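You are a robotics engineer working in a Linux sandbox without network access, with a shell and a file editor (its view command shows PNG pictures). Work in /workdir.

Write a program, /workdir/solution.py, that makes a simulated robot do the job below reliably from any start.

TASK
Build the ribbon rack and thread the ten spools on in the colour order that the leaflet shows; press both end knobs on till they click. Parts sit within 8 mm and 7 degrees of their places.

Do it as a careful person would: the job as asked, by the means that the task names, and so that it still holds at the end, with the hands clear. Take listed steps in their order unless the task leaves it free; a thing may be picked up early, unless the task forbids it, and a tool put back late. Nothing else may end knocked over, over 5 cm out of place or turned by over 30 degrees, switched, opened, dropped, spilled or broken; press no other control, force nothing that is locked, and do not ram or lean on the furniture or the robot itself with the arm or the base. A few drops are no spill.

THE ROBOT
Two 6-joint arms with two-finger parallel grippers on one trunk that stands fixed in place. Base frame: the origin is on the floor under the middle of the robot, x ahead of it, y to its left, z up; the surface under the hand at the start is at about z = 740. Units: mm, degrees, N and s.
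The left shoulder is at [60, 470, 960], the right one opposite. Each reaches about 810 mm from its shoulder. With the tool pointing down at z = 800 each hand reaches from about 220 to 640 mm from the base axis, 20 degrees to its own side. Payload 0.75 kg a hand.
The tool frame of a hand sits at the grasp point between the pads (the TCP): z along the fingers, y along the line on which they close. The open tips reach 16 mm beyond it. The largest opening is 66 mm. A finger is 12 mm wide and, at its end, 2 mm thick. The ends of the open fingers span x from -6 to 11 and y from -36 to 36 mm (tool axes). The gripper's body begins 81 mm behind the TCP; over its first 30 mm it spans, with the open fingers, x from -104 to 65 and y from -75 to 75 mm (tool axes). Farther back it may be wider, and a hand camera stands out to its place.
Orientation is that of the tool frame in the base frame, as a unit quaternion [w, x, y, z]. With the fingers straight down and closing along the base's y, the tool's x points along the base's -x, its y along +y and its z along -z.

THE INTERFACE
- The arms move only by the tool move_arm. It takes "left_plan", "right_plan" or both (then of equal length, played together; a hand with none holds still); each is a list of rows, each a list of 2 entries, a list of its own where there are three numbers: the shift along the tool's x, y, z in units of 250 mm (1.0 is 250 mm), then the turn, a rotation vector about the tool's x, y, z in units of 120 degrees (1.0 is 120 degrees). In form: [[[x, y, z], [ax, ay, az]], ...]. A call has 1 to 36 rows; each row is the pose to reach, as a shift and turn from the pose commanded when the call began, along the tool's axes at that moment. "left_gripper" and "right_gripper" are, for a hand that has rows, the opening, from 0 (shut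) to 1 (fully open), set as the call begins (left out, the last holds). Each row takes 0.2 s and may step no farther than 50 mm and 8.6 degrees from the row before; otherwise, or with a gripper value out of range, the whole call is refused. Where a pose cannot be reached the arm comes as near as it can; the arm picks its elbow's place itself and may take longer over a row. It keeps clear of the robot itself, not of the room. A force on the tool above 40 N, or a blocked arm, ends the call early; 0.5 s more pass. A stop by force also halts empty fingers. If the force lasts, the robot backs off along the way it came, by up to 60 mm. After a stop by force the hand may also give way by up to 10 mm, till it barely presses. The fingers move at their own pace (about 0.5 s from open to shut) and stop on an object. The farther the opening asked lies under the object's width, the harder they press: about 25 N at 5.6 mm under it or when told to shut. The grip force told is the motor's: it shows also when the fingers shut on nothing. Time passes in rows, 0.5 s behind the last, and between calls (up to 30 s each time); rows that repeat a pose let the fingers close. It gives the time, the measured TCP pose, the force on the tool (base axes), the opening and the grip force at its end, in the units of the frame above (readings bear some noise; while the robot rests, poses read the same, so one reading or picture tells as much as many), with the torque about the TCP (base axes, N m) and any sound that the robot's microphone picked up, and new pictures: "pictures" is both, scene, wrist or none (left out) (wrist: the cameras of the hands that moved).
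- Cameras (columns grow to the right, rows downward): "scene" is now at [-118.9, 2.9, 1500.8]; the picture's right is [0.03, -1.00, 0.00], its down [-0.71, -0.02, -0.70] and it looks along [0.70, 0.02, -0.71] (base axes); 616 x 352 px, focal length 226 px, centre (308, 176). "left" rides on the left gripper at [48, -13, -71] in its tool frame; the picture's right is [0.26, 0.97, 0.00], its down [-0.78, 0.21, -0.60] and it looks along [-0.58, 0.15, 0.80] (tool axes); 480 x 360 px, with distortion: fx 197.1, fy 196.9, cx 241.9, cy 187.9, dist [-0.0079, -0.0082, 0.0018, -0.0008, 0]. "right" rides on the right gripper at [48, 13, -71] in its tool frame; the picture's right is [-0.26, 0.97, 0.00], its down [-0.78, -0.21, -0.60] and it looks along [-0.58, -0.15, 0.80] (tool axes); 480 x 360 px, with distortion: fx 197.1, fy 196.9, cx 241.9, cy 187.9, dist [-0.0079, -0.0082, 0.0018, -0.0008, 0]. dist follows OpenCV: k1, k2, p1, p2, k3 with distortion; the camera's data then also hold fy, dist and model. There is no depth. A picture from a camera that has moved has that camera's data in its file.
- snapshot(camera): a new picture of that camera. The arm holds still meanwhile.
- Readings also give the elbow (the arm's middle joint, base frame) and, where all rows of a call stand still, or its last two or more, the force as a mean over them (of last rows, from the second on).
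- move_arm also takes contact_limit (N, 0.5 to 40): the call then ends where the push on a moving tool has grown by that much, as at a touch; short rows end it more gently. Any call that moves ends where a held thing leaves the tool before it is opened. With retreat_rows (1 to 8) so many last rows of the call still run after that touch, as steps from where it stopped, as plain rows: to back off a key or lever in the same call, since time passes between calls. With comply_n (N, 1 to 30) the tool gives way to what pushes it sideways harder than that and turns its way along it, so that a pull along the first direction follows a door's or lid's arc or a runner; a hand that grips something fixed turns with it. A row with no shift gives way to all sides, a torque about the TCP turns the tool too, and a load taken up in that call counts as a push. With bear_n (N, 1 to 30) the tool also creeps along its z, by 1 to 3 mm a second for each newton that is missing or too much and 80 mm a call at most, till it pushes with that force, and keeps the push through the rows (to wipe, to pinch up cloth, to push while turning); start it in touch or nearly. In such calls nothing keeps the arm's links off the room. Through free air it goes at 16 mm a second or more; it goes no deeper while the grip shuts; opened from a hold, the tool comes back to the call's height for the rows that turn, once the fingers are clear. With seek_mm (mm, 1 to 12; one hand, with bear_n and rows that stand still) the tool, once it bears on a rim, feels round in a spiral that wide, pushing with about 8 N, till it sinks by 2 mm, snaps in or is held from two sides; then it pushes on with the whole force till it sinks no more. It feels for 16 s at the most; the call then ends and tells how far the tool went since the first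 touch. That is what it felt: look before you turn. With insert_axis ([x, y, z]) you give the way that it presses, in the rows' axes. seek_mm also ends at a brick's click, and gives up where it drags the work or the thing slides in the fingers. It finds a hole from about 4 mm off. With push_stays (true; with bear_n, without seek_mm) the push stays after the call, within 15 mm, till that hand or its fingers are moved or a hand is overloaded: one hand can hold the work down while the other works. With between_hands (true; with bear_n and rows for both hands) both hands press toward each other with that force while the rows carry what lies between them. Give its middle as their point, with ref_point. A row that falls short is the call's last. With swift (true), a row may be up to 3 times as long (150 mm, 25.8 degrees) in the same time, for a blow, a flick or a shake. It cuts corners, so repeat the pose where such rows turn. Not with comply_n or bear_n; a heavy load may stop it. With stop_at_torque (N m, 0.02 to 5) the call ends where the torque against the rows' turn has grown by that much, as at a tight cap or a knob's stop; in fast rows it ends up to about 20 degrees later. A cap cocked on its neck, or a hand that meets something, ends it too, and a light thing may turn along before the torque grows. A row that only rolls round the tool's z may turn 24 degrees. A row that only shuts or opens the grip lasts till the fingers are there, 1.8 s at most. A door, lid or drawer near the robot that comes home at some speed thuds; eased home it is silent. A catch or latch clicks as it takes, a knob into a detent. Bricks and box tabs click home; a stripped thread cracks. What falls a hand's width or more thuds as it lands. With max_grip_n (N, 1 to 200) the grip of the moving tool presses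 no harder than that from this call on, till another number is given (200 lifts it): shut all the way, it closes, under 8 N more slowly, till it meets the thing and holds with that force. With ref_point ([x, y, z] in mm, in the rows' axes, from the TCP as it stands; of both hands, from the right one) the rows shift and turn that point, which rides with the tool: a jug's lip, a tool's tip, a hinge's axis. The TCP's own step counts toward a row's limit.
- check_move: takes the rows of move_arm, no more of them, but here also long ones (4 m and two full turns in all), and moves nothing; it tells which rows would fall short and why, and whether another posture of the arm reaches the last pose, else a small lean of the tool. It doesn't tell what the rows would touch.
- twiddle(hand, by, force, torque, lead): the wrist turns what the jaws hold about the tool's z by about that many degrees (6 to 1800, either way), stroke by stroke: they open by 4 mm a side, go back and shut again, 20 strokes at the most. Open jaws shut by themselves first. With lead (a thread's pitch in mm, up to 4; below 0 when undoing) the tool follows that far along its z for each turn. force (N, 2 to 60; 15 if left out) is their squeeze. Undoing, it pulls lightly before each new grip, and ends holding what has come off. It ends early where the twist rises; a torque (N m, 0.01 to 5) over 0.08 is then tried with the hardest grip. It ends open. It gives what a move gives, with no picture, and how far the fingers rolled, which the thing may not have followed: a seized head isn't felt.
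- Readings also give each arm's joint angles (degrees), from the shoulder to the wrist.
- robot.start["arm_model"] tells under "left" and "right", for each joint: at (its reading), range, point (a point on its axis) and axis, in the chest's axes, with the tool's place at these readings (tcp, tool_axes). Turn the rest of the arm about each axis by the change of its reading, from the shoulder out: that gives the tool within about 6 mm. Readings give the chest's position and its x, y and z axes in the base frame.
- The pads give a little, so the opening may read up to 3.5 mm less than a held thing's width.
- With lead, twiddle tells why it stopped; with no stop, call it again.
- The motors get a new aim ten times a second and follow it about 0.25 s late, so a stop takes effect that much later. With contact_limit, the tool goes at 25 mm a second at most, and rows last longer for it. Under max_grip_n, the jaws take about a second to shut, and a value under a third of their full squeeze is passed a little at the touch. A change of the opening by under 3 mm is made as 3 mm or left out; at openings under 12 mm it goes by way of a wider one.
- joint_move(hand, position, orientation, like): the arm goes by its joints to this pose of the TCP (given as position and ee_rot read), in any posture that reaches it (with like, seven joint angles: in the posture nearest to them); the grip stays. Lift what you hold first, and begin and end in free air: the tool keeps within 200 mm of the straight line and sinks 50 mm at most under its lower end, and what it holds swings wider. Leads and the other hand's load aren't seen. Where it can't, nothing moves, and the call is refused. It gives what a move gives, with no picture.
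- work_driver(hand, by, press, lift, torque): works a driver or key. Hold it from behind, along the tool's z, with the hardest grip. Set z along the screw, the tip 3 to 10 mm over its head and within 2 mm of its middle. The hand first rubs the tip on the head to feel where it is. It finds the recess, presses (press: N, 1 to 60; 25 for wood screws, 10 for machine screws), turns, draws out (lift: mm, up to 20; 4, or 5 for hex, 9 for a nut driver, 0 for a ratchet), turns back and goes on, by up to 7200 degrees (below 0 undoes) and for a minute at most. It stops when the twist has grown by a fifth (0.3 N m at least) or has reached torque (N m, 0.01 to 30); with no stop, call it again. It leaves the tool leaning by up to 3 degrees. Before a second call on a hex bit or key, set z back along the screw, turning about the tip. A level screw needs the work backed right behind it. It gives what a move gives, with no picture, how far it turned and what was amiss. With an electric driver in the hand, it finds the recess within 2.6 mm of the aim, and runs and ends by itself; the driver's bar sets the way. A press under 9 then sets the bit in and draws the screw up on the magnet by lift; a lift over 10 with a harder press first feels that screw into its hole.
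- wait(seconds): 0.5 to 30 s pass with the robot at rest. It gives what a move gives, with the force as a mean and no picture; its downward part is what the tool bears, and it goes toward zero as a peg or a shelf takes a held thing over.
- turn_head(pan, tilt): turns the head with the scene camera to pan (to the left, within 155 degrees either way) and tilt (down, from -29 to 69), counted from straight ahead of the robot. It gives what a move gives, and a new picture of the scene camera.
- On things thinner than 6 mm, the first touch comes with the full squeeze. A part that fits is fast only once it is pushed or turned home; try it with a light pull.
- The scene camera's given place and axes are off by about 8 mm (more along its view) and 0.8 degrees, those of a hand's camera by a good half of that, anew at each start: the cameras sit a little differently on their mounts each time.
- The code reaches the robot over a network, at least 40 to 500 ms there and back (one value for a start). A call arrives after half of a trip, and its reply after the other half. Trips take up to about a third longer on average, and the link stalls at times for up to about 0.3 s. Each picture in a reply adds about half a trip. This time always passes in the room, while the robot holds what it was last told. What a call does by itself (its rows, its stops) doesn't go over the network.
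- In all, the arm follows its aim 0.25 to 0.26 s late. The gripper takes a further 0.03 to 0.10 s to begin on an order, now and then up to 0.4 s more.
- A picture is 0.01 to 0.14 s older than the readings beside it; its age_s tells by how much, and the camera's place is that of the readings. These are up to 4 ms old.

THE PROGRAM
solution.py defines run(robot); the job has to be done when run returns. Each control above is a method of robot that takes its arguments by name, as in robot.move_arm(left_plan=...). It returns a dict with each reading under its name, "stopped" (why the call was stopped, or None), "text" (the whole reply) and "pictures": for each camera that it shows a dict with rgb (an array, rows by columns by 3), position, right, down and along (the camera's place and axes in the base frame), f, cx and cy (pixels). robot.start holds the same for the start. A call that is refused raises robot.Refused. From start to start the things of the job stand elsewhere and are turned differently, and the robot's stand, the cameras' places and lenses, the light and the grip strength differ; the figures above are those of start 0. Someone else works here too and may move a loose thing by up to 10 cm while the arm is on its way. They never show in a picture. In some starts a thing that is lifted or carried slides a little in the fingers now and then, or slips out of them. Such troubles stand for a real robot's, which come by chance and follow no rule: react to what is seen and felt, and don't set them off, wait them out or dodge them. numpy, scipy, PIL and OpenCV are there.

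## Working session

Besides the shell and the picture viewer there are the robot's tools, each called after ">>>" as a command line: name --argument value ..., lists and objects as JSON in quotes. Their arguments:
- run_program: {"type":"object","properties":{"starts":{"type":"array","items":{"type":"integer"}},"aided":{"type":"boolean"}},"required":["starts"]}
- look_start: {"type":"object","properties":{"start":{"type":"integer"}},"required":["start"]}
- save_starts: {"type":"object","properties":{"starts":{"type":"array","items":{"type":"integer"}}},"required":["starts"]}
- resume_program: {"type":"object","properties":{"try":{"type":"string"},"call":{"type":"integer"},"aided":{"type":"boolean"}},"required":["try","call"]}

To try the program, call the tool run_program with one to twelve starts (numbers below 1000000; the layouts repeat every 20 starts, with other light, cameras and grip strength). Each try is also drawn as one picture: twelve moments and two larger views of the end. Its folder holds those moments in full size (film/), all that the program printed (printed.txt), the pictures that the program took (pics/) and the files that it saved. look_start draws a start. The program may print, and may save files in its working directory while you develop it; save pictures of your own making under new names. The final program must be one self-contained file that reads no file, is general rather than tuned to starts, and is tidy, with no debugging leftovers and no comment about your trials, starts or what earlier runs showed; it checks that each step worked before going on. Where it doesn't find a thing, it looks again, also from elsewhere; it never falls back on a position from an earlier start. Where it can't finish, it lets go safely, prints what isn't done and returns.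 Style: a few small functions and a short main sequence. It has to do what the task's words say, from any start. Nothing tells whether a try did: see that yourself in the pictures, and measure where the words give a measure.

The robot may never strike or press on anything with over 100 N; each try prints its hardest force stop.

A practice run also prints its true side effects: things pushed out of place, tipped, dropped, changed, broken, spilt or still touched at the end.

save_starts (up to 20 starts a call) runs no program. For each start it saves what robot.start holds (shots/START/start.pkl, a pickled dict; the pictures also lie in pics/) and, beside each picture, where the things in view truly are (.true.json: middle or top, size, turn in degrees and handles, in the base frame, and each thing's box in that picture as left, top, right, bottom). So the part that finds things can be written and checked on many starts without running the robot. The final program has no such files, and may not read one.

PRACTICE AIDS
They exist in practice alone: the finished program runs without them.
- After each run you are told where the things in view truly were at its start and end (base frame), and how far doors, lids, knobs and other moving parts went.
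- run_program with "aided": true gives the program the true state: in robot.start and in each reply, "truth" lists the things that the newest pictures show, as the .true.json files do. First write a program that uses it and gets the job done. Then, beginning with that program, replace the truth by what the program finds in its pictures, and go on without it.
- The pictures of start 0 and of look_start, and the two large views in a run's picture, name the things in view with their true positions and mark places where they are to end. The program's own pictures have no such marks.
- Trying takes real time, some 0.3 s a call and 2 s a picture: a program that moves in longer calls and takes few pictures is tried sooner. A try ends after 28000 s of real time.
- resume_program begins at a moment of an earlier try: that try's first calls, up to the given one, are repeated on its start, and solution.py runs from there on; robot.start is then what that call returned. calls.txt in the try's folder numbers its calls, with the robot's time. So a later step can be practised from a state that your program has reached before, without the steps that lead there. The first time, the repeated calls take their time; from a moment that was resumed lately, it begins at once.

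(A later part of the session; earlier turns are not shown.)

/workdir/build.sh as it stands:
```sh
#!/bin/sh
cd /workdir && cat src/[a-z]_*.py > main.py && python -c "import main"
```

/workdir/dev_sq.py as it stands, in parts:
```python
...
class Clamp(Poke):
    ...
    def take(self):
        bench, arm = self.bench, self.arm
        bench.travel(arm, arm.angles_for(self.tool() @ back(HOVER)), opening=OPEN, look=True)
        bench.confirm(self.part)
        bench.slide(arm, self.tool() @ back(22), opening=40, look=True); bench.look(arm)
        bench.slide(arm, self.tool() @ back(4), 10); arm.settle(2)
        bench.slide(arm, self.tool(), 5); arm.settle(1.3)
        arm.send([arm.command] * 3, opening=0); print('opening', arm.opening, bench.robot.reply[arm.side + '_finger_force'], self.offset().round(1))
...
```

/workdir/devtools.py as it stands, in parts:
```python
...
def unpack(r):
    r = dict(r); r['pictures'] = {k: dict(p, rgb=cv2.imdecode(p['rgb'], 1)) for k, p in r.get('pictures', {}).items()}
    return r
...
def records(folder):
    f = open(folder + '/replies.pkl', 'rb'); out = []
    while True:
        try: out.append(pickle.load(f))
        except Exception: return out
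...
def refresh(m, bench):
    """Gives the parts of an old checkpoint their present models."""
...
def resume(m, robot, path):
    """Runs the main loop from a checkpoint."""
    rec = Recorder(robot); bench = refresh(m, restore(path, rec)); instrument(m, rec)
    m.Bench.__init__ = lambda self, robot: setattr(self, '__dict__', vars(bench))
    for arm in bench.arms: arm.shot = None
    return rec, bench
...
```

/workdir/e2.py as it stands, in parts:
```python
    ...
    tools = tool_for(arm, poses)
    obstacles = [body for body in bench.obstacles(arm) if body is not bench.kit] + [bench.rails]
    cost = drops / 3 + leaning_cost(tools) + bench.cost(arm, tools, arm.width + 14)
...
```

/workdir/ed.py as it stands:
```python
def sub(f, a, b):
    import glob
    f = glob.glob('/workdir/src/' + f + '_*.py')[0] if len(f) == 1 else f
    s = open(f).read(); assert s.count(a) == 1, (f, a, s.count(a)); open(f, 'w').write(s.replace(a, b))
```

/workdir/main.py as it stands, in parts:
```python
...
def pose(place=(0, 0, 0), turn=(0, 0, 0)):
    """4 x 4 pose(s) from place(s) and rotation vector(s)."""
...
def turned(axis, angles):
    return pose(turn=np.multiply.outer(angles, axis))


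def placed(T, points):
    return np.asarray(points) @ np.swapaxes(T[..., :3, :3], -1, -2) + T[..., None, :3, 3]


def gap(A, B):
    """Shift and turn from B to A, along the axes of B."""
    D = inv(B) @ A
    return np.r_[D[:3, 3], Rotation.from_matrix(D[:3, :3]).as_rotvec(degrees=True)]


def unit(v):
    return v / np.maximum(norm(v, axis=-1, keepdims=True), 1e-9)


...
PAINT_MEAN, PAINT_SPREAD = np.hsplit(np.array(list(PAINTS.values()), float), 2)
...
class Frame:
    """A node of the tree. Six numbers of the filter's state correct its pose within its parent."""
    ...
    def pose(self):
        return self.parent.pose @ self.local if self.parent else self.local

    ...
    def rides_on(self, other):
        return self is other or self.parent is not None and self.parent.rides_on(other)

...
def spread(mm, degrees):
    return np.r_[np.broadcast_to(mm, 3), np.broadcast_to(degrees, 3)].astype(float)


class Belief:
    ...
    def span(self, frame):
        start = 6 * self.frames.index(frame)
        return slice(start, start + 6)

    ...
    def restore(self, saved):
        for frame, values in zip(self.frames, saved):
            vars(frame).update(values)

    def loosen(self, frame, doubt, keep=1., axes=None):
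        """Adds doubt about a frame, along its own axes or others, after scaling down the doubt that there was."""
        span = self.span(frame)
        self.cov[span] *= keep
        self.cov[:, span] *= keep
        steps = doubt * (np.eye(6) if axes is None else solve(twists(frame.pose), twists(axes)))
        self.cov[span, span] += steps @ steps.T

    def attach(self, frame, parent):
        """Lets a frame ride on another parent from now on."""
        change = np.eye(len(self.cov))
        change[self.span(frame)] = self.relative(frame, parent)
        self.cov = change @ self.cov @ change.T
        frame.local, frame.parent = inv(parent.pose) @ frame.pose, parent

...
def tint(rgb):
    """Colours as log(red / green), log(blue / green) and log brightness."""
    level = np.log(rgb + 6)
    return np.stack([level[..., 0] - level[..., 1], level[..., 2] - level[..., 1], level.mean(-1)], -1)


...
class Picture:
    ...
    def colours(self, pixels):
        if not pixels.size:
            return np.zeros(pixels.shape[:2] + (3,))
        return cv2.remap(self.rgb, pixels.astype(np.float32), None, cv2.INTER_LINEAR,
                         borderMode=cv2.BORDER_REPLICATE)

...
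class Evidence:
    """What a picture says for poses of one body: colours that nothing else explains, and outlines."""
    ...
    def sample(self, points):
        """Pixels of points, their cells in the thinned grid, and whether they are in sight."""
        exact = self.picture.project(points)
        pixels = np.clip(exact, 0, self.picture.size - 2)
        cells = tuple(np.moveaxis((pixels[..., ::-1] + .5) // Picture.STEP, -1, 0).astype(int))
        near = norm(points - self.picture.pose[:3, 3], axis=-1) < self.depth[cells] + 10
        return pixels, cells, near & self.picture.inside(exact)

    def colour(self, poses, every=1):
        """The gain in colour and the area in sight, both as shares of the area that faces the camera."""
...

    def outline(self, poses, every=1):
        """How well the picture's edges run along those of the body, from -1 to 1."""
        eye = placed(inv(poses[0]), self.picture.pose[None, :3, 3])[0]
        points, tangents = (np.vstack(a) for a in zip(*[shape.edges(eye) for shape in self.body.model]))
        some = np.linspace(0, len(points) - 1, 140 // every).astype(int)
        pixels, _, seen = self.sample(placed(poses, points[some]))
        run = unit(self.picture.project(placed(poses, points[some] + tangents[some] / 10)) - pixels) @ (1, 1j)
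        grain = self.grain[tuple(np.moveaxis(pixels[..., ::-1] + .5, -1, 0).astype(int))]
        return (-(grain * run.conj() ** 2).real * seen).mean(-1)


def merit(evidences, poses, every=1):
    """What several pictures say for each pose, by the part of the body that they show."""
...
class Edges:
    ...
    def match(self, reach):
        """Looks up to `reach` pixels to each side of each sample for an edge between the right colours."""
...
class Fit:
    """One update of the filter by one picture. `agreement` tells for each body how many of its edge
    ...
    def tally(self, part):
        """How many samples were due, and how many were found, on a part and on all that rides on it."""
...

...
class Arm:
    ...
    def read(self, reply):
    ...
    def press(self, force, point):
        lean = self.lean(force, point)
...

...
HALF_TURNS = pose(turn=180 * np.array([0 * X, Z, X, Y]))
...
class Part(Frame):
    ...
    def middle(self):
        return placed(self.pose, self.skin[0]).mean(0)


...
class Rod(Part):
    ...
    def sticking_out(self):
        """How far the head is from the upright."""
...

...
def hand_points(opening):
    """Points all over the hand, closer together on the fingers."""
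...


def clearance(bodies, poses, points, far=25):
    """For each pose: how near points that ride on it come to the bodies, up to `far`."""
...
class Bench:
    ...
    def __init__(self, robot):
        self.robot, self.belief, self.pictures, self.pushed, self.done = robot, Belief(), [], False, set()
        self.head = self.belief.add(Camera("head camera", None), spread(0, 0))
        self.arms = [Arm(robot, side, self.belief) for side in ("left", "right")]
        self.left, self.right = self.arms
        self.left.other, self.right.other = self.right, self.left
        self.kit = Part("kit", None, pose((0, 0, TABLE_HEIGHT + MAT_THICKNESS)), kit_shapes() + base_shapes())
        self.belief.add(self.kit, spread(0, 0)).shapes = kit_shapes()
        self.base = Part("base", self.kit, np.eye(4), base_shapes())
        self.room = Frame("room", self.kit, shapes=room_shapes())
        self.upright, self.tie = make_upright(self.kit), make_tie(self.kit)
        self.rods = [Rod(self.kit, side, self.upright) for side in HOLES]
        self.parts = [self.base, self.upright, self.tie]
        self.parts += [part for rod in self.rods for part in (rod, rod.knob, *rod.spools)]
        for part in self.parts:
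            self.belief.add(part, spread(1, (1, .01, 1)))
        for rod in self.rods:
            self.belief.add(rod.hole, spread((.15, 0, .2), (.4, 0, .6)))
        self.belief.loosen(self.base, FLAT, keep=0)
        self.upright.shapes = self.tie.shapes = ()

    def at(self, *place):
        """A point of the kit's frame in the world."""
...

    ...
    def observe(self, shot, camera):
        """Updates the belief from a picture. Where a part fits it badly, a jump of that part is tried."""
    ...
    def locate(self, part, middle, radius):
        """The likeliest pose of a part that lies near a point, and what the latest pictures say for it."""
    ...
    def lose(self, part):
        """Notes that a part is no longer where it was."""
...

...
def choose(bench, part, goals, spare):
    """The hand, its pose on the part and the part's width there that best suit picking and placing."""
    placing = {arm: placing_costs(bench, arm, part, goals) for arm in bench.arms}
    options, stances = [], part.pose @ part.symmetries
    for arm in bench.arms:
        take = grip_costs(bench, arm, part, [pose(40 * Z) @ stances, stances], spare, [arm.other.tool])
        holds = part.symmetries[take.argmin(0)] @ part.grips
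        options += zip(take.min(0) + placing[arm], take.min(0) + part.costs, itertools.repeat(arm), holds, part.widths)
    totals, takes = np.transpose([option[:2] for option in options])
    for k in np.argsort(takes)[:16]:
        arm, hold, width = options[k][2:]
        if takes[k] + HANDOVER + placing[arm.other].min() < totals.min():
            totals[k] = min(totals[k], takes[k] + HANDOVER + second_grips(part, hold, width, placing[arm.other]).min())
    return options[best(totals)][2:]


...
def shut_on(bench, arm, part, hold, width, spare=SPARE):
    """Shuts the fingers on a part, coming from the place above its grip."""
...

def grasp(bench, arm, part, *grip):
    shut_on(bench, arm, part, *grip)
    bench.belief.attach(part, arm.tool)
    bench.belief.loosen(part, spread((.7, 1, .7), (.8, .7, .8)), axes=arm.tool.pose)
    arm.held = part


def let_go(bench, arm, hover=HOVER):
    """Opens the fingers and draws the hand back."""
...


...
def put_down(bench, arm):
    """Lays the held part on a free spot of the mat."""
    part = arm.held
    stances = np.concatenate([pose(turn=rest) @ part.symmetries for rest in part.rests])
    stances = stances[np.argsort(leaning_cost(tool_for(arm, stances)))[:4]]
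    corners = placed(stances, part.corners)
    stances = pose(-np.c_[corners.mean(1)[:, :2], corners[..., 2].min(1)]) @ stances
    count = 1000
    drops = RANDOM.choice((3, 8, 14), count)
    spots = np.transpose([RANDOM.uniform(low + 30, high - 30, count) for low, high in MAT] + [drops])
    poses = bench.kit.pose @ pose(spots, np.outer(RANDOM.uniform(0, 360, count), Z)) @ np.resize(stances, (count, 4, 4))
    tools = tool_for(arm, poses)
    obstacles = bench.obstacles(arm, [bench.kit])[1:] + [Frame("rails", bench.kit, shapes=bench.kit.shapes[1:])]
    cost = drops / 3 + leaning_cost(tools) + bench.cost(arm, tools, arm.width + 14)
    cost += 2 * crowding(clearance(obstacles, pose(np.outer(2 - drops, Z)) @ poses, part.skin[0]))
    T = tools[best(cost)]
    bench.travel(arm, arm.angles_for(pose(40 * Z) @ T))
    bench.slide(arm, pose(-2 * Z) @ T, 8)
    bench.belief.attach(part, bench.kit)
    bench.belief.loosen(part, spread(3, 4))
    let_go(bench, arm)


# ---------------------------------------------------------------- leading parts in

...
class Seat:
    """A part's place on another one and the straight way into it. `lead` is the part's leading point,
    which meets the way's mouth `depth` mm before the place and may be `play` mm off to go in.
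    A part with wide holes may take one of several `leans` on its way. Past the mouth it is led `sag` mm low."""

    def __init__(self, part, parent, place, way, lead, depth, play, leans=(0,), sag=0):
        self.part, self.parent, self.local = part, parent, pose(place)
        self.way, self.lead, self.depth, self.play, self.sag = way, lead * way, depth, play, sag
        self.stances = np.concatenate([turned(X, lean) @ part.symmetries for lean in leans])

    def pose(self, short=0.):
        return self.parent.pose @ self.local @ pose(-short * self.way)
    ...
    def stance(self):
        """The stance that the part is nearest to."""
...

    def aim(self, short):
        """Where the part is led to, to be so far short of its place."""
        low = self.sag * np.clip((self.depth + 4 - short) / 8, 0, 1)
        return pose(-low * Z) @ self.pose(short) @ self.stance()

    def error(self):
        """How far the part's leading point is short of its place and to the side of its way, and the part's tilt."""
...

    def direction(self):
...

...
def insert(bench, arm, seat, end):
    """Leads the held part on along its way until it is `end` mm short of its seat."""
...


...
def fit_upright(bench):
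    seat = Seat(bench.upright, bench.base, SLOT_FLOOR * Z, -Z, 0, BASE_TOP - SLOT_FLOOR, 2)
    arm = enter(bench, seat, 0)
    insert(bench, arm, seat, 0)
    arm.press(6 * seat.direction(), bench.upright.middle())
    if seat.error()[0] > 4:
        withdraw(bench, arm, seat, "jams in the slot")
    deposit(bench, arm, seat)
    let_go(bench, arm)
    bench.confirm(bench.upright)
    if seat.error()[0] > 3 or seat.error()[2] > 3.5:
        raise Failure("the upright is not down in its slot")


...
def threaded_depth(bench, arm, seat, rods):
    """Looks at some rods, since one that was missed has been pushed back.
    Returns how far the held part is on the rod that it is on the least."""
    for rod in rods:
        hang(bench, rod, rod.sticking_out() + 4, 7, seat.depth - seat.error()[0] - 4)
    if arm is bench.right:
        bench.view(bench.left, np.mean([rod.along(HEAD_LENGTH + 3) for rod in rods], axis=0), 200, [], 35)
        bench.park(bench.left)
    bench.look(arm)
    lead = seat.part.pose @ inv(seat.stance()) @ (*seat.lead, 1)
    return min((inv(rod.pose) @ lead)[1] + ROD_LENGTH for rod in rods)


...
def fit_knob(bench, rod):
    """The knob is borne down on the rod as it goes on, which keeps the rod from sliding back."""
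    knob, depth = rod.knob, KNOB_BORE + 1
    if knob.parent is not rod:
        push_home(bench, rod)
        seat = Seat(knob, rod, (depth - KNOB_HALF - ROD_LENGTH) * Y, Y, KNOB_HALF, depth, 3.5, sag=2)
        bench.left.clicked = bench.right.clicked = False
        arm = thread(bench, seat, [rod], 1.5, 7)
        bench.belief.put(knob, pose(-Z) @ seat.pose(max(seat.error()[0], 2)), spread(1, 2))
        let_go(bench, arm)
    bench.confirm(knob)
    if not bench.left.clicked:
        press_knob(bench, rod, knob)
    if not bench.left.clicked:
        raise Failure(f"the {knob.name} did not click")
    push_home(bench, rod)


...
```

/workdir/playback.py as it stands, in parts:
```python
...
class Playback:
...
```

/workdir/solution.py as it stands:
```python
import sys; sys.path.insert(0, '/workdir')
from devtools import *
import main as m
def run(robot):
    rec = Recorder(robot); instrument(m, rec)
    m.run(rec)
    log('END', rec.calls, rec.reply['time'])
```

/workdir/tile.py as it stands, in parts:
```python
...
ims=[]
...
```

View /workdir/view/a.png

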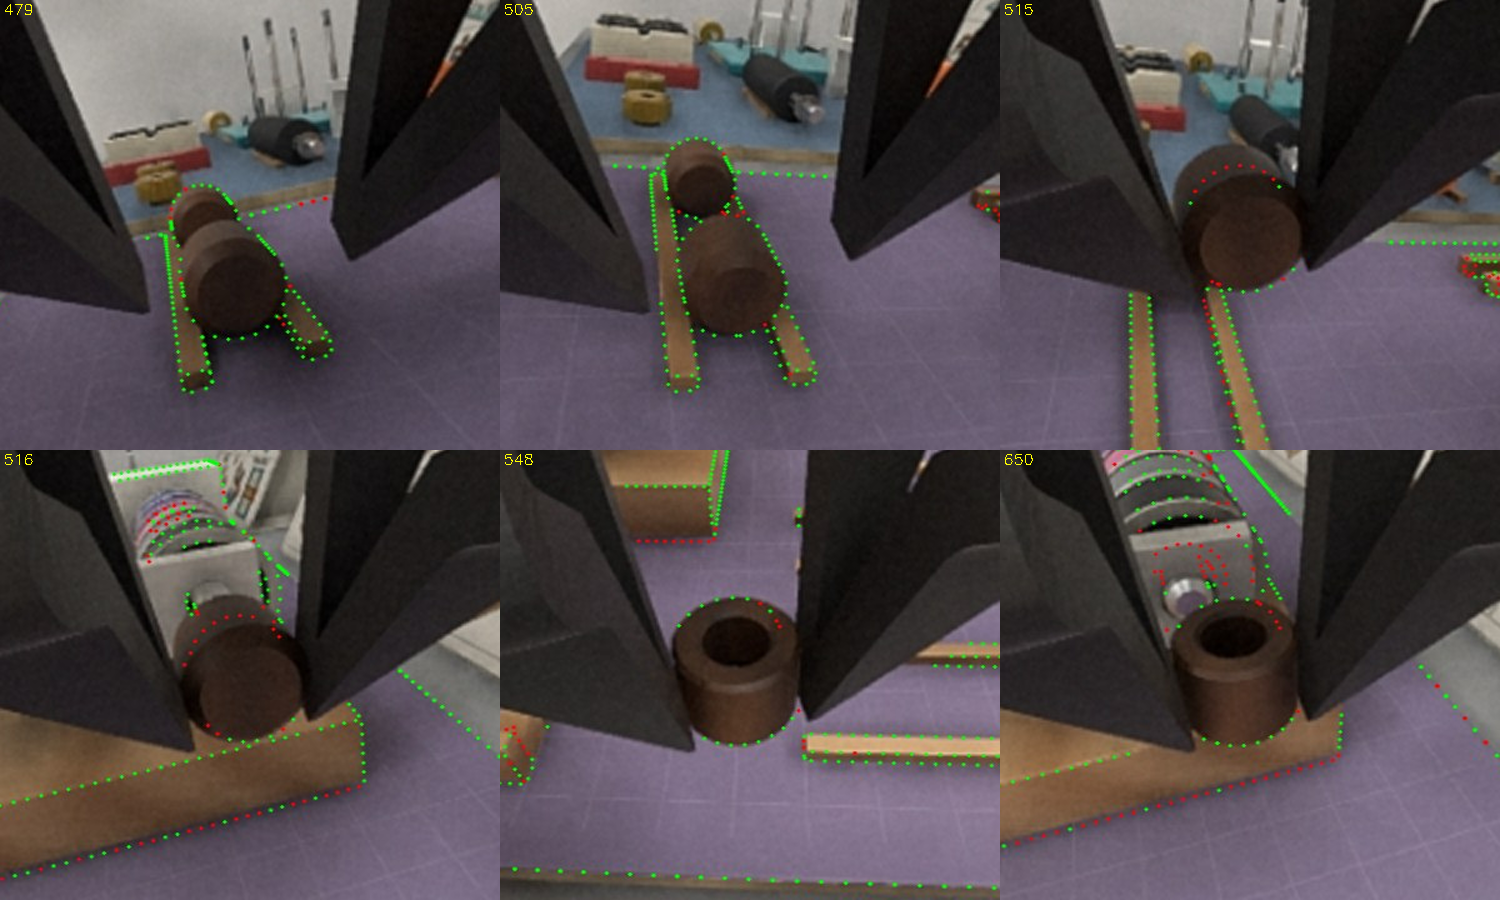

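```bash
cd /workdir && sed -n '935,990p' runs/048_start3005/log.txt | grep -v '^   \[' | cut -c1-150 | grep -v held; sed -n '1044,1100p' runs/048_start3005/log.txt | grep -v '^   \[' | cut -c1-150 | grep 'advance\|confirm'; echo; sed -n '880,963p' runs/048_start3018/log.txt | grep -v '^   \[' | cut -c1-150; cat playback.py
```

```text
[488] left camera 0.6s kit:380/0.83/0.88 far:35/0.71/0.45
[489] left camera 0.9s kit:152/0.96/0.86 far:37/0.65/0.39
  advance to 13: at 15.0 [-2.  -2.7] tilt [ 0.1  0.6 -0.3] F [ 11.8 -16.1  -5.3] 
[490] left camera 0.9s kit:155/0.95/0.84 far:37/0.49/0.40
  advance to 8: at 8.4 [-1.3 -1.5] tilt [ 0.2  0.3 -0. ] F [ 11.3 -14.9  -5.2] 
[491] left camera 0.9s kit:149/0.97/0.82 far:37/0.54/0.40
  advance to 5: at 4.9 [-1.6 -1.4] tilt [0.4 0.3 0. ] F [ 12.1 -14.8  -4.8] 
  advance to 2: at 1.0 [ 0.2 -1.8] tilt [-0.3 -0.  -0.1] F [ 12.1 -13.7  -4.7] 
  advance to -2: at -2.6 [-0.4 -1.3] tilt [0.2 0.1 0.1] F [ 10.2 -12.2  -5.9] 
  advance to -6: at -4.8 [-0.1 -1.7] tilt [ 0.1  0.1 -0.3] F [ 10.8 -13.7  -4.6] 
  advance to -9: at -7.1 [ 0.5 -1.8] tilt [ 0.1  0.1 -0.3] F [ 11.  -13.5  -4.7] 
[497] left camera 0.9s kit:149/0.94/0.72 far:22/0.73/0.39
  advance to -15: at -13.0 [-0.5 -1.3] tilt [ 0.   0.2 -0.1] F [ 11.3 -13.1  -5. ] 
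  advance to -9: at -11.8 [ 3.3 -1.9] tilt [-0.1 -0.6  0.7] F [-11.9  13.2   5. ] 
  [499-501] borne True
  [501-502] feed 6: left 2.0
[503] left camera 2.1s kit:151/0.93/0.68 far:11/0.55/-1.00?
  [502-503] threaded_depth (np.float64(9.4), [np.float64(4.9)], [np.float64(7.0)])
[506] left camera 0.8s kit:249/0.88/0.84 far:26/1.00/0.63
  [506-506] confirm ('far knob', True, array([  -0.02, -170.27,   -1.38,    0.87,   -0.  ,    0.56]))
## checkpoint step506 call 506
##### press_knob far rod far knob time 1008.1
[509] right camera 0.7s kit:76/0.97/0.88 far:34/0.88/0.73
  [509-509] confirm ('far knob', True, array([  -0.41, -170.27,   -1.17,    0.5 ,   -0.  ,    0.56]))
[510] right camera 0.7s kit:84/0.95/0.87 far:31/0.84/0.78
  [509-516] shut_on ('right', 'far knob', 22.5, array([ 0.37,  0.84, -0.41]))
  advance to 13: at 13.3 [-1.2 -2. ] tilt [-0.   0.6 -0.1] F [ 14.5 -16.5  -2.2] 
  advance to 8: at 7.5 [-0.2 -1.2] tilt [ 0.3  0.1 -0. ] F [ 12.9 -16.4  -3.6] 
  advance to 5: at 3.8 [-0.1 -1.4] tilt [-0.2 -0.1  0. ] F [ 12.6 -15.1  -2.3] 
  advance to 2: at -1.0 [-0.5 -2.1] tilt [0.2 0.3 0.1] F [ 12.9 -14.7  -2.6] 
  advance to -2: at -0.4 [-0.1 -2.5] tilt [ 0.1  0.2 -0.1] F [ 12.5 -14.7  -3.1] 
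  advance to -6: at -3.1 [-0.7 -1.9] tilt [-0.1 -0.  -0.5] F [ 11.7 -13.6  -3.5] 
  advance to -9: at -7.0 [ 0.4 -1.6] tilt [-0.3 -0.2 -0.2] F [ 12.  -13.4  -2.5] 
  advance to -15: at -12.4 [-1.2 -1.7] tilt [-0.4 -0.2 -0.3] F [ 11.8 -14.2  -2.5] 
  advance to -9: at -11.1 [-0.1 -2. ] tilt [-0.  -0.1  0.2] F [-9.9 11.9  1.6] 
  [578-578] confirm ('near knob', True, array([  -0.78, -171.14,   -1.25,   -0.18,   -0.  ,   -0.65]))
  [580-580] confirm ('near knob', True, array([  -0.8 , -171.16,   -0.73,   -0.25,    0.  ,   -0.29]))
  [585-585] confirm ('near rod', True, array([-0.  , 23.14,  0.  ,  0.  ,  0.  ,  0.  ]))

  [461-465] shut_on ('left', 'far knob', 22.3, array([ 0.01, -0.27, -0.96]))
[466] left camera 1.8s kit:545/0.76/0.90 far:37/0.65/0.51
    held [-0.2  0.  13.1] [ 55.58   0.34 -13.87] base [ 0.  -0.6 -0.2] upr [-0.   1.3]
== hand over far knob
[467] left camera 0.2s kit:63/0.98/0.75 far:37/0.73/0.36
    held [-0.4  0.1 13.4] [ 55.64   0.34 -13.75] base [ 0.  -0.6 -0.1] upr [-0.   1.3]
[468] right camera 0.8s kit:1119/0.89/0.83 far:23/1.00/0.71
    held [-0.3  0.1 13.2] [ 55.64   0.17 -13.75] base [-0.  -0.5 -0.1] upr [-0.   1.3]
[469] right camera 0.7s kit:968/0.86/0.85 far:13/0.92/-1.00?
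    held [-0.2  0.1 13.1] [ 55.64   0.17 -13.69] base [-0.  -0.5 -0.1] upr [-0.   1.3]
  [468-473] shut_on ('right', 'far knob', 22.3, array([-0.06,  0.75, -0.66]))
[477] right camera 0.7s kit:855/0.88/0.85 far:16/0.94/0.51
    held [-1.9  0.  17.5] [-28.76  -0.11  49.56] base [-0.  -0.4 -0.1] upr [-0.   1.3]
  [466-477] hand_over right
[478] right camera 0.6s kit:225/0.79/0.91 far:13/1.00/-1.00?
    held [-2.1 -0.  17.7] [-28.82  -0.17  49.51] base [-0.  -0.4 -0.1] upr [-0.   1.3]
  advance to 13: at 14.3 [-2.2 -3.9] tilt [-0.4  0.3  0.1] F [-11.9  -6.3   3.4] 
[479] right camera 0.7s kit:173/0.84/0.91 far:12/1.00/-1.00?
    held [-2.2 -0.  17.8] [-28.94  -0.17  49.45] base [-0.  -0.4 -0.1] upr [-0.   1.3]
  advance to 8: at 9.2 [-0.2 -1.8] tilt [-0.2  0.3 -0. ] F [-11.4  -7.2   3.7] 
[480] right camera 0.7s kit:193/0.82/0.89 far:10/1.00/-1.00?
    held [-2.2 -0.  17.8] [-28.88  -0.17  49.51] base [-0.1 -0.5 -0.1] upr [-0.   1.3]
  advance to 5: at 5.2 [-0.3 -1.5] tilt [-0.2  0.  -0.1] F [-10.6  -6.3   4.8] 
  advance to 2: at 0.9 [-1.1 -1. ] tilt [-0.2  0.1  0. ] F [-11.3  -7.2   4.8] 
  advance to -2: at -0.2 [ 0.2 -2.2] tilt [ 0.1  0.1 -0.1] F [-10.5  -8.1   4.8] 
  advance to -6: at -1.6 [ 3.8 -2.9] tilt [ 0.   0.  -0.4] F [-12.9  -9.1   4.4] 
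  advance to -9: at -1.9 [ 5.5 -3.5] tilt [-0.3 -0.2 -0.5] F [-13.1 -10.4   5.7] BLOCKED
== feel
  advance to -8: at -2.0 [ 5.7 -3.7] tilt [-0.3 -0.  -0.7] F [-12.5 -10.3   3.2] BLOCKED
  advance to -8: at -3.5 [ 5.8 -2.5] tilt [-0.2 -0.1 -0.6] F [-12.9 -10.4   3.5] BLOCKED
  advance to -8: at -3.6 [ 2.9 -5.3] tilt [-0.3 -0.  -0.1] F [-11.4  -7.5   2.8] BLOCKED
  advance to -8: at -4.2 [ 1.5 -7.3] tilt [-0.3  0.2 -0.2] F [-11.9  -7.9   2.2] 
  advance to -8: at -4.8 [ 0.6 -5.1] tilt [-0.2  0.2 -0.4] F [14.4  6.6 -1.3] 
  advance to -8: at -7.9 [ 1.2 -0. ] tilt [ 0.   0.  -0.1] F [-1.4 -0.2 -0.3] 
  [485-491] feel [-0.1  -0.11  2.97]
[492] right camera 5.7s kit:223/0.96/0.84 far:13/1.00/-1.00? black:21/0.29/0.57!
    held [-2.2 -0.  17.7] [-29.05  -0.17  49.39] base [-0.8 -0.1  0.4] upr [-0.   1.3]
  advance to -15: at -13.2 [ 2.6 -0.5] tilt [ 0.2 -0.3 -0.4] F [-13.2  -8.9   4.3] 
  advance to -9: at -11.6 [-0.5 -0.4] tilt [ 0.  -0.4  0.2] F [13.4  9.3 -0.2] 
  [494-496] borne True
  [496-497] feed 4: left 0.7
[498] left camera 0.7s kit:382/0.90/0.88 far:0/0.00/-1.00?
    held [-2.2 -0.1 17.7] [-29.05  -0.17  49.39] base [-0.1 -0.7  0. ] upr [-0.   1.2]
[500] right camera 0.6s kit:204/0.97/0.83 far:15/1.00/0.63
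    held [-2.2 -0.  17.7] [-29.22  -0.11  49.28] base [-0.1 -0.6  0.1] upr [-0.   1.3]
  [497-500] threaded_depth (np.float64(8.8), [np.float64(7.2)], [np.float64(0.4)])
[503] right camera 0.7s kit:343/0.85/0.80 far:32/0.00/0.02!
[504] right camera 1.0s kit:344/0.84/0.80 far:29/0.14/0.01!
[505] right camera 1.0s kit:752/0.90/0.86 far:36/0.31/0.18!
[506] right camera 0.8s kit:459/0.90/0.87 far:27/0.30/0.20!
!! [506] FAILURE in confirm: the far knob is not where it should be @ ['confirm']
"""playback.py RUN : runs that run's solution.py (with the present main.py) against its recorded replies."""
import sys, runpy, shutil
from devtools import *
import devtools
class Done(BaseException): pass
class Playback:
    class Refused(Exception): pass
    def __init__(s, folder):
        s.R = records(folder); s.start = unpack(s.R[0][2]); s.k = 0
    def __getattr__(s, name):
        def call(**kw):
            s.k += 1
            if s.k >= len(s.R): raise Done
            n, k, r = s.R[s.k]
            if n != name or set(k) != set(kw): print('diverged at', s.k, n, list(k), name, list(kw)); raise Done
            return unpack(r)
        return call
def play(run, source=None):
    folder = os.path.abspath(glob.glob('/workdir/runs/' + run + '*')[0]); robot = Playback(folder)
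    shutil.rmtree('/workdir/view/play', ignore_errors=True); os.makedirs('/workdir/view/play'); os.chdir('/workdir/view/play')
    try: runpy.run_path(source or folder + '/solution.py')['run'](robot)
    except Done: pass
if __name__ == '__main__': play(*sys.argv[1:])
```

```bash
cd /workdir && sed -n '963,990p;1009,1024p' runs/048_start3018/log.txt | grep -v '^   \[' | cut -c1-170; ls runs/048_start3018/ov | awk '$0>="506" && $0<"560"' | tr '\n' ' '; grep -n '"brown"\|"bore"' src/a_shapes.py | head -3; sed -n 60,85p src/a_shapes.py
```

```text
!! [506] FAILURE in confirm: the far knob is not where it should be @ ['confirm']
== recover False
== find far knob
[511] left camera 0.8s kit:1030/0.85/0.81
[512] left camera 0.7s kit:1024/0.86/0.81
  [512-512] locate (array([  40.42, -171.76,    4.56,  -80.75,  -44.  ,   41.82]), np.float64(0.77))
[514] right camera 0.9s kit:228/0.93/0.92 far:27/0.26/0.39! purple:21/0.81/0.19! orange:16/0.38/0.12! green:26/0.58/0.20!
[516] right camera 0.8s kit:571/0.90/0.84 far:22/0.55/0.53
[517] right camera 0.5s kit:510/0.95/0.88 far:34/0.50/0.50
  [517-517] locate (array([  38.05, -171.95,   12.15,   -1.62,   -1.46,  -17.67]), np.float64(0.74))
[518] right camera 0.3s kit:509/0.90/0.87 far:39/0.74/0.54
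  [508-518] find [  38.39 -170.86   12.38    1.03   -1.86  -16.39]
== look over
[520] left camera 0.7s kit:885/0.85/0.84 far:24/1.00/0.56
[521] left camera 0.7s kit:1279/0.84/0.80 far:0/0.00/-1.00?
## checkpoint step521 call 521
##### fit_knob far rod time 1105.9
== pick far knob
  choose 1.2s right tool z [ 0.17  0.49 -0.86] x [0.22 0.83 0.51] at [  0.   -10.    12.12]
[539] right camera 0.4s kit:502/0.93/0.86 far:39/0.59/0.58
  [539-539] confirm ('far knob', True, array([  38.38, -170.82,   12.1 ,    1.3 ,   -1.9 ,  -15.48]))
[540] right camera 0.5s kit:148/0.76/0.86 far:33/0.45/0.67
  [539-544] shut_on ('right', 'far knob', 22.6, array([ 0.16,  0.48, -0.86]))
[545] right camera 1.2s kit:208/0.83/0.85 far:24/0.67/0.51
    held [ 2.6 -0.3 14.9] [49.45 -0.69 28.94] base [ 0.4 -0.4 -0. ] upr [0.1 1.5]
506.jpg 511.jpg 512.jpg 514.jpg 516.jpg 517.jpg 518.jpg 520.jpg 521.jpg 522.jpg 537.jpg 539.jpg 540.jpg 545.jpg 546.jpg 547.jpg 548.jpg 556.jpg 79:    "brown": (.28, -.16, -.5, .07, .09, .45),
80:    "bore": (.28, -.1, -2.1, .15, .15, .6),
243:    return [Drum("steel", 5.5, (-167.7, 0)), Drum("brown", 11.1, (0, .8)), Drum("brown", 11.9, (.8, 16.4)),


def twists(T):
    """The world twists (6 x 6, mm and rad) of unit shifts and turns along a frame's own axes."""
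    R, spin = T[:3, :3], np.radians(T[:3, :3])
    return np.block([[R, np.cross(T[:3, 3], spin.T).T], [np.zeros((3, 3)), spin]])


# ---------------------------------------------------------------- shapes

# Each paint: mean and spread of log(red / green), log(blue / green) and log brightness.
PAINTS = {
    "any": (0, 0, 0, 9, 9, 9),
    "mat": (.09, .22, 0, .03, .05, .45),
    "wood": (.22, -.29, .1, .06, .09, .55),
    "slot": (.27, -.32, -.3, .06, .09, .5),
    "white": (.02, -.02, .4, .04, .05, .45),
    "hole": (.03, -.03, -.5, .2, .2, .8),
    "steel": (.01, .02, .35, .05, .07, .6),
    "brown": (.28, -.16, -.5, .07, .09, .45),
    "bore": (.28, -.1, -2.1, .15, .15, .6),
    "card": (.03, -.02, .4, .07, .08, .6),
    "hand": (0, 0, -1, .1, .1, .6),
    "red": (.95, .03, -.3, .28, .1, .55),
    "orange": (.54, -.68, 0, .12, .25, .55),
    "yellow": (.13, -.95, .15, .07, .3, .6),
```

```bash
cd /workdir && python tile.py view/a.png 0.53 3 runs/048_start3018/ov/{514,516,517,518,540,547}.jpg
```

```text
(no output)
```

View /workdir/view/a.png

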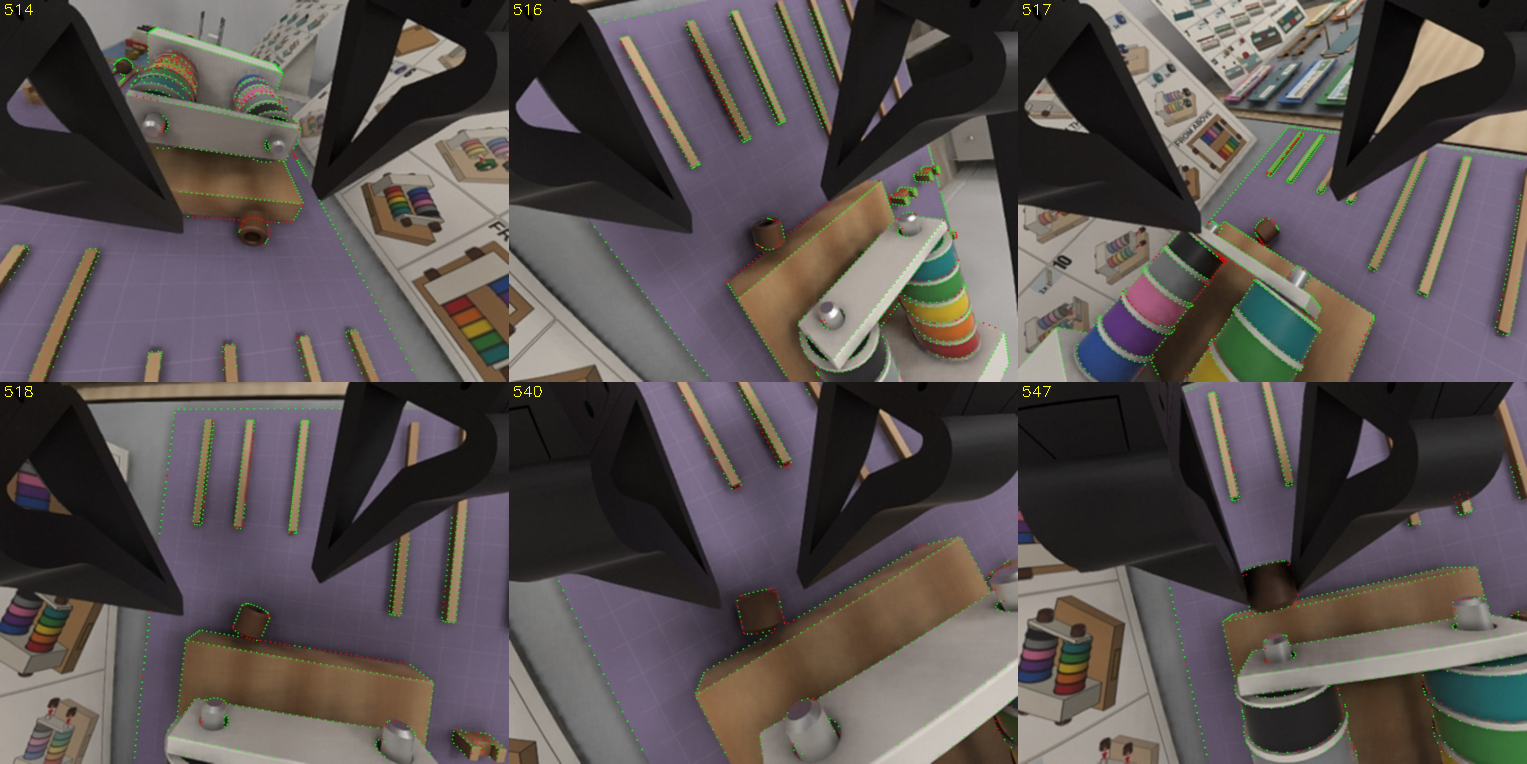

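```bash
cd /workdir && cat > t70.py <<'EOF'
"""Plays a run's replies from a checkpoint on: t70.py RUN CALL LAST"""
import sys
from devtools import *
import playback, main as m
def replay(run, call, last, hook=None):
    R = records('/workdir/runs/' + run)
    robot = playback.Playback.__new__(playback.Playback); robot.R, robot.k, robot.start = R[:last + 1], call, unpack(R[0][2])
    os.makedirs('/workdir/view/play', exist_ok=True); os.chdir('/workdir/view/play'); open('log.txt', 'w').close()
    rec, bench = resume(m, robot, f'{run}/ck_step{call:03d}.pkl')
    if hook: hook(bench, rec)
    try: m.run(rec)
    except playback.Done: pass
    return bench
if __name__ == '__main__':
    def hook(bench, rec):
        g = m.grasp
        def grasp(bench, arm, part, *a):
            g(bench, arm, part, *a); print('after grasp', m.gap(part.local, np.eye(4))[:3], part.local[:3, 1] * 57.3, 'planned', np.linalg.inv(a[0])[:3, 3], np.linalg.inv(a[0])[:3, 1] * 57.3)
        m.grasp = grasp
        run = m.Fit.run
        def frun(self, kit, parts):
            r = run(self, kit, parts)
            for arm in bench.arms:
                if arm.held: print(rec.calls, 'fit', self.tally(arm.held), self.result[bench.belief.span(arm.held)])
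            return r
        m.Fit.run = frun
    replay(sys.argv[1], int(sys.argv[2]), int(sys.argv[3]), hook)
EOF
python t70.py 048_start3001 491 517; python - <<'EOF'
import sys; sys.path.insert(0,'/workdir')
from devtools import *
R = records('/workdir/runs/048_start3001')
for k in list(range(482,486)) + list(range(511, 517)): print(k, R[k][2]['right_position'], R[k][2]['right_opening'], R[k][2]['right_contact_force'])
EOF
```

```text
diverged at 504 move_arm ['right_plan', 'right_gripper', 'pictures'] move_arm ['right_plan', 'right_gripper']
482 [322.5, 150.3, 760.7] 39.9 [9.5, 14.2, -6.9]
483 [323.3, 152.2, 762.5] 39.9 [-6.9, -11.8, 4.4]
484 [322.8, 152.4, 762.2] 30.8 [-7.7, -15.0, 4.9]
485 [322.7, 152.9, 762.7] 39.9 [-7.4, -13.3, 4.4]
511 [328.4, 149.6, 764.5] 39.9 [-6.1, -11.9, 4.0]
512 [328.5, 149.8, 764.5] 39.9 [-5.5, -12.1, 4.3]
513 [329.2, 149.7, 764.5] 39.9 [1.2, 2.5, 4.5]
514 [324.4, 150.6, 762.5] 22.4 [-1.1, 1.8, 4.1]
515 [334.5, 147.7, 805.9] 22.4 [2.1, 5.5, -4.9]
516 [514.3, -146.1, 829.8] 22.4 [-1.8, 0.3, 2.9]
```

```bash
cd /workdir && cat > t71.py <<'EOF'
import re, sys, glob, numpy as np, collections
np.set_printoptions(precision=1, suppress=True)
D = collections.defaultdict(list)
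for f in sorted(sum([glob.glob(f'runs/{r}*/log.txt') for r in sys.argv[1:]], [])):
    step = side = None
    for l in open(f):
        if l.startswith('#####'): step = l.split()[1]
        k = re.match(r'   \[\d+\] ([lr]) n', l)
        if k: side = k[1]
        k = re.match(r'  advance to (-?\d+): at (\S+) \[\s*(\S+)\s+(\S+)\s*\]', l)
        if k and int(k[1]) in (13, 8, 5, 2, 1, 0): D[step, side, int(k[1])].append([float(k[2]) - int(k[1]), float(k[3]), float(k[4])])
for key in sorted(D, key=lambda k: (k[0], k[1], -k[2])):
    a = np.array(D[key]); print(key, len(a), 'mean', a.mean(0), 'sd', a.std(0))
EOF
python t71.py 047 048
```

```text
('fit_knob', 'l', 13) 13 mean [ 0.3  0.  -1.1] sd [1.7 1.8 2. ]
('fit_knob', 'l', 8) 13 mean [ 0.   0.2 -0.1] sd [1.2 1.3 1.9]
('fit_knob', 'l', 5) 13 mean [ 0.2  0.  -0.1] sd [1.1 1.2 1.6]
('fit_knob', 'l', 2) 13 mean [-0.9  0.4 -0.1] sd [1.1 0.9 1.4]
('fit_knob', 'r', 13) 22 mean [-0.5 -1.3 -1.2] sd [1.3 2.2 1.3]
('fit_knob', 'r', 8) 22 mean [-0.1 -0.3 -0.6] sd [1.  1.2 2.1]
('fit_knob', 'r', 5) 22 mean [ 0.3  0.3 -0.4] sd [0.7 0.6 0.9]
('fit_knob', 'r', 2) 22 mean [ 0.   0.2 -1. ] sd [0.9 1.2 0.9]
('fit_rod', 'l', 13) 23 mean [ 0.1  0.4 -0.8] sd [1.  1.6 1.1]
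('fit_rod', 'l', 8) 23 mean [-0.1 -0.3 -0.6] sd [1.  1.2 1.5]
('fit_rod', 'l', 5) 23 mean [ 0.1 -0.1 -0.2] sd [0.6 0.9 1.3]
('fit_rod', 'l', 2) 23 mean [ 0.3  0.1 -0.1] sd [0.7 1.  0.8]
('fit_spool', 'l', 13) 34 mean [ 0.6 -0.5 -0.3] sd [1.  0.9 1.5]
('fit_spool', 'l', 8) 34 mean [ 0.4 -0.3 -0.1] sd [1.  0.9 1.4]
('fit_spool', 'l', 5) 34 mean [ 0.4 -0.2 -0.2] sd [0.7 0.7 0.7]
('fit_spool', 'r', 13) 46 mean [ 0.3 -0.6 -1.3] sd [0.9 0.9 1.2]
('fit_spool', 'r', 8) 46 mean [ 0.4 -0.2 -1. ] sd [0.7 0.8 0.7]
('fit_spool', 'r', 5) 46 mean [ 0.1  0.  -0.7] sd [0.7 0.7 0.7]
('fit_tie', 'l', 13) 6 mean [ 0.2 -0.8 -1.1] sd [0.6 1.6 1.3]
('fit_tie', 'l', 8) 6 mean [ 0.1 -0.4 -0.7] sd [0.6 0.8 1.2]
('fit_tie', 'l', 5) 6 mean [ 0.1 -0.5 -0.1] sd [0.6 0.7 0.9]
('fit_tie', 'l', 2) 6 mean [-0.7 -0.4 -0. ] sd [0.5 0.8 0.6]
('fit_tie', 'r', 13) 2 mean [ 0.2 -2.2 -2.2] sd [0.1 0.1 0.5]
('fit_tie', 'r', 8) 2 mean [ 0.6 -0.8 -2. ] sd [1.2 0.6 0.7]
('fit_tie', 'r', 5) 2 mean [-0.1 -0.6 -1.1] sd [0.9 0.5 1. ]
('fit_tie', 'r', 2) 2 mean [ 0.1  0.2 -0.8] sd [0.8 0.9 0.2]
('fit_upright', 'l', 13) 10 mean [-4.9 -2.1  1.7] sd [2.2 1.1 1.3]
('fit_upright', 'l', 8) 10 mean [-2.6 -1.3  1.4] sd [1.1 0.7 1.3]
('fit_upright', 'l', 5) 7 mean [-1.2 -0.4 -0.1] sd [1.5 0.8 0.7]
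('fit_upright', 'l', 2) 9 mean [ 0.4 -0.2 -0.4] sd [1.9 0.9 1.1]
('fit_upright', 'l', 0) 1 mean [ 0.5 -0.2 -0.4] sd [0. 0. 0.]
```

```bash
cd /workdir && cat > /tmp/edit4.py <<'EOF'
import sys; sys.path.insert(0, '/workdir')
from ed import sub
sub('h', '''Past the mouth it is led `sag` mm low."""''', '''One with a `sag` is led
    a little high at the mouth, where it may lift a rod's tip, and then so many mm low."""''')
sub('h', '''        low = self.sag * np.clip((self.depth + 4 - short) / 8, 0, 1)
        return pose(-low * Z) @ self.pose(short) @ self.stance()
''', '''        rise = self.sag * np.interp(self.depth - self.error()[0], (2, 5), (.7, -1))
        return pose(rise * Z) @ self.pose(short) @ self.stance()
''')
sub('h', '''        insert(bench, arm, seat, 0)
        if threaded_depth(''', '''        insert(bench, arm, seat, 0)
        if seat.sag:
            arm.press(4 * seat.direction() - 1.5 * Z, seat.part.middle())
        if threaded_depth(''')
sub('h', 'rod.sticking_out() + 4, 7,', 'rod.sticking_out() + 2, 7,')
sub('h', '[rod], 1.5, 7)', '[rod], 1.5, 10)')
sub('g', '''    bench.belief.attach(part, arm.tool)
''', '''    bench.belief.attach(part, arm.tool)
    part.local = pose(-(part.local @ hold)[1, 3] * Y) @ part.local  # the fingers centre it
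''')
sub('g', '''def grasp(bench, arm, part, *grip):
    shut_on(bench, arm, part, *grip)
''', '''def grasp(bench, arm, part, hold, *widths):
    shut_on(bench, arm, part, hold, *widths)
''')
sub('g', '''        holds = part.symmetries[take.argmin(0)] @ part.grips
''', '''        for width in np.unique(part.widths):  # the fingers must not catch on the kit's rails as they shut
            good = np.isfinite(take) & (part.widths == width)
            room = clearance([bench.rails], (stances[:, None] @ part.grips)[good], hand_points(round(width)), 3)
            take[good] += np.where(room < 2.5, np.inf, 0)
        holds = part.symmetries[take.argmin(0)] @ part.grips
''')
sub('g', '''[Frame("rails", bench.kit, shapes=bench.kit.shapes[1:])]''', '''[bench.rails]''')
sub('f', '''        self.upright, self.tie = make''', '''        self.rails = Frame("rails", self.kit, shapes=self.kit.shapes[1:])
        self.upright, self.tie = make''')
sub('g', '''    bench.belief.loosen(part, spread(3, 4))
    let_go(bench, arm)
''', '''    bench.belief.loosen(part, spread(3, 4))
    let_go(bench, arm)
    if len(part.rests) > 1:  # it may have tipped over
        bench.lose(part)
''')
sub('c', '''    def outline(self, poses, every=1):
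''', '''    def relief(self, poses):
        """How well the darker paints on each face of the body, such as a bore, lie on darker pixels."""
        points, normals, paints = self.body.skin
        due, alike = PAINT_MEAN[paints, 2], normals @ normals.T > 0
        due = due - alike @ due / alike.sum(1)
        points = placed(poses, points)
        area = np.maximum(np.sum(unit(self.picture.pose[:3, 3] - points) @ poses[:, :3, :3] * normals, -1), 0)
        pixels, _, seen = self.sample(points)
        weights = area * due * (seen | (area * due == 0)).all(-1, keepdims=True) / area.sum(-1, keepdims=True)
        return (weights * (tint(self.picture.colours(pixels))[..., 2] - .2 * due)).sum(-1)

    def outline(self, poses, every=1):
''')
EOF
python /tmp/edit4.py && ./build.sh && cat > t72.py <<'EOF'
"""Offline test of locate on recorded pictures: t72.py RUN CHECKPOINT PART FIRST LAST x y"""
from devtools import *
import main as m, types
from main import *
def setup(run, ck, name, first, last):
    R = records('/workdir/runs/' + run); bench = refresh(m, restore(f'{run}/ck_step{ck:03d}.pkl'))
    part = next(p for p in bench.parts if p.name == name); bench.belief.attach(part, bench.kit); bench.lose(part)
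    for arm in bench.arms: arm.held = None
    for k in range(first, last + 1):
        r = unpack(R[k][2])
        for arm in bench.arms: arm.read(r)
        for arm in bench.arms:
            if arm.shot: bench.observe(arm.shot, arm.camera)
    return bench, part
if __name__ == '__main__':
    bench, part = setup(sys.argv[1], int(sys.argv[2]), sys.argv[3], int(sys.argv[4]), int(sys.argv[5]))
    print(len(bench.pictures), 'pictures')
    for _ in range(3):
        t = time.time(); T, s = bench.locate(part, bench.at(float(sys.argv[6]), float(sys.argv[7]), 10), 15); K = inv(bench.kit.pose) @ T
        others = [body for body in [bench.kit] + bench.parts if body.shapes and not body.rides_on(part)]
        ev = [Evidence(p, part, others + p.hands) for p in bench.pictures]; both = np.array([T, T @ HALF_TURNS[1]])
        print(K[:3, 3], 'axis', K[:3, 1], round(s, 2), 'merit', merit(ev, both), 'relief', np.array([e.relief(both) for e in ev]).T.round(2).tolist(), f'{time.time() - t:.0f}s')
EOF
python t72.py 048_start3018 521 "far knob" 511 517 38 -171
```

```text
5 pictures
[  38.53 -170.16   10.71] axis [ 0.02 -0.01 -1.  ] 0.71 merit [0.71 0.59] relief [[0.0, 0.0, 0.0, 0.0, 0.0], [-0.15, -0.16, -0.07, -0.09, -0.08]] 5s
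[  39.25 -171.09   11.51] axis [ 0.02 -0.01 -1.  ] 0.72 merit [0.72 0.57] relief [[0.0, 0.0, 0.0, 0.0, 0.0], [-0.12, -0.13, -0.06, -0.09, -0.06]] 4s
[  38.68 -170.55   10.51] axis [ 0.03 -0.01 -1.  ] 0.72 merit [0.72 0.55] relief [[0.0, 0.0, 0.0, 0.0, 0.0], [-0.15, -0.15, -0.06, -0.09, -0.08]] 5s
```

```bash
cd /workdir && cat > t73.py <<'EOF'
from t72 import *
bench, part = setup(sys.argv[1], int(sys.argv[2]), sys.argv[3], int(sys.argv[4]), int(sys.argv[5]))
others = [body for body in [bench.kit] + bench.parts if body.shapes and not body.rides_on(part)]
ev = [Evidence(p, part, others + p.hands) for p in bench.pictures]; x, y = float(sys.argv[6]), float(sys.argv[7])
g = np.array(list(itertools.product(np.arange(-4, 4.1, 1), np.arange(-4, 4.1, 1), (-1, 0, 1))))
for rest, z, yaws in ((0, 11.9, range(0, 360, 20)), (90, 10.3, [0]), (-90, 9.8, [0])):
    for yaw in yaws:
        P = bench.kit.pose @ pose(g + (x, y, z), yaw * Z) @ turned(X, rest); s = merit(ev, P); T = P[[s.argmax()]]
        print(rest, yaw, g[s.argmax()], round(s.max(), 3), 'colour', round(sum(e.colour(T)[0][0] for e in ev), 2), 'outline', round(sum(e.outline(T)[0] for e in ev), 2), 'relief', np.array([e.relief(T)[0] for e in ev]))
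EOF
python t73.py 048_start3018 521 "far knob" 511 517 38 -171
```

```text
0 0 [0. 0. 0.] 0.63 colour 2.08 outline 1.51 relief [-0.   -0.    0.    0.   -0.01]
0 20 [ 0.  2. -1.] 0.482 colour 2.1 outline 0.65 relief [-0.01 -0.01  0.    0.    0.01]
0 40 [ 3.  1. -1.] 0.481 colour 1.97 outline 0.77 relief [-0.02 -0.02  0.    0.    0.  ]
0 60 [ 1.  1. -1.] 0.612 colour 2.17 outline 1.32 relief [-0.02 -0.02  0.    0.   -0.03]
0 80 [ 0.  2. -1.] 0.638 colour 2.15 outline 1.48 relief [-0.02 -0.02 -0.01  0.   -0.02]
0 100 [-1.  4. -1.] 0.522 colour 2.05 outline 0.92 relief [-0.01 -0.01 -0.03  0.   -0.02]
0 120 [-1.  2.  0.] 0.407 colour 1.95 outline 0.36 relief [-0.01 -0.01 -0.04  0.   -0.01]
0 140 [0. 1. 0.] 0.466 colour 2.08 outline 0.57 relief [-0.   -0.   -0.01  0.   -0.01]
0 160 [0. 0. 0.] 0.671 colour 2.06 outline 1.76 relief [0.   0.   0.03 0.02 0.  ]
0 180 [ 0.  0. -1.] 0.599 colour 2.03 outline 1.38 relief [0.   0.   0.01 0.   0.  ]
0 200 [ 1.  1. -1.] 0.44 colour 1.97 outline 0.54 relief [ 0.    0.    0.   -0.04  0.  ]
0 220 [ 2.  1. -1.] 0.476 colour 1.98 outline 0.74 relief [ 0.    0.   -0.01 -0.03  0.  ]
0 240 [ 1.  2. -1.] 0.613 colour 2.18 outline 1.31 relief [ 0.    0.    0.   -0.03  0.  ]
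0 260 [ 0.  2. -1.] 0.638 colour 2.22 outline 1.42 relief [ 0.    0.    0.   -0.02  0.  ]
0 280 [-2.  3. -1.] 0.52 colour 2.01 outline 0.95 relief [ 0.    0.    0.   -0.01  0.  ]
0 300 [-2.  3. -1.] 0.419 colour 1.99 outline 0.37 relief [0. 0. 0. 0. 0.]
0 320 [-2.  1. -1.] 0.493 colour 2.05 outline 0.76 relief [0. 0. 0. 0. 0.]
0 340 [ 0.  0. -1.] 0.715 colour 2.18 outline 1.89 relief [0. 0. 0. 0. 0.]
90 0 [0. 0. 1.] 0.585 colour 1.39 outline 1.94 relief [-0.13 -0.14 -0.06 -0.09 -0.07]
-90 0 [1. 0. 1.] 0.696 colour 2.03 outline 1.95 relief [0. 0. 0. 0. 0.]
```

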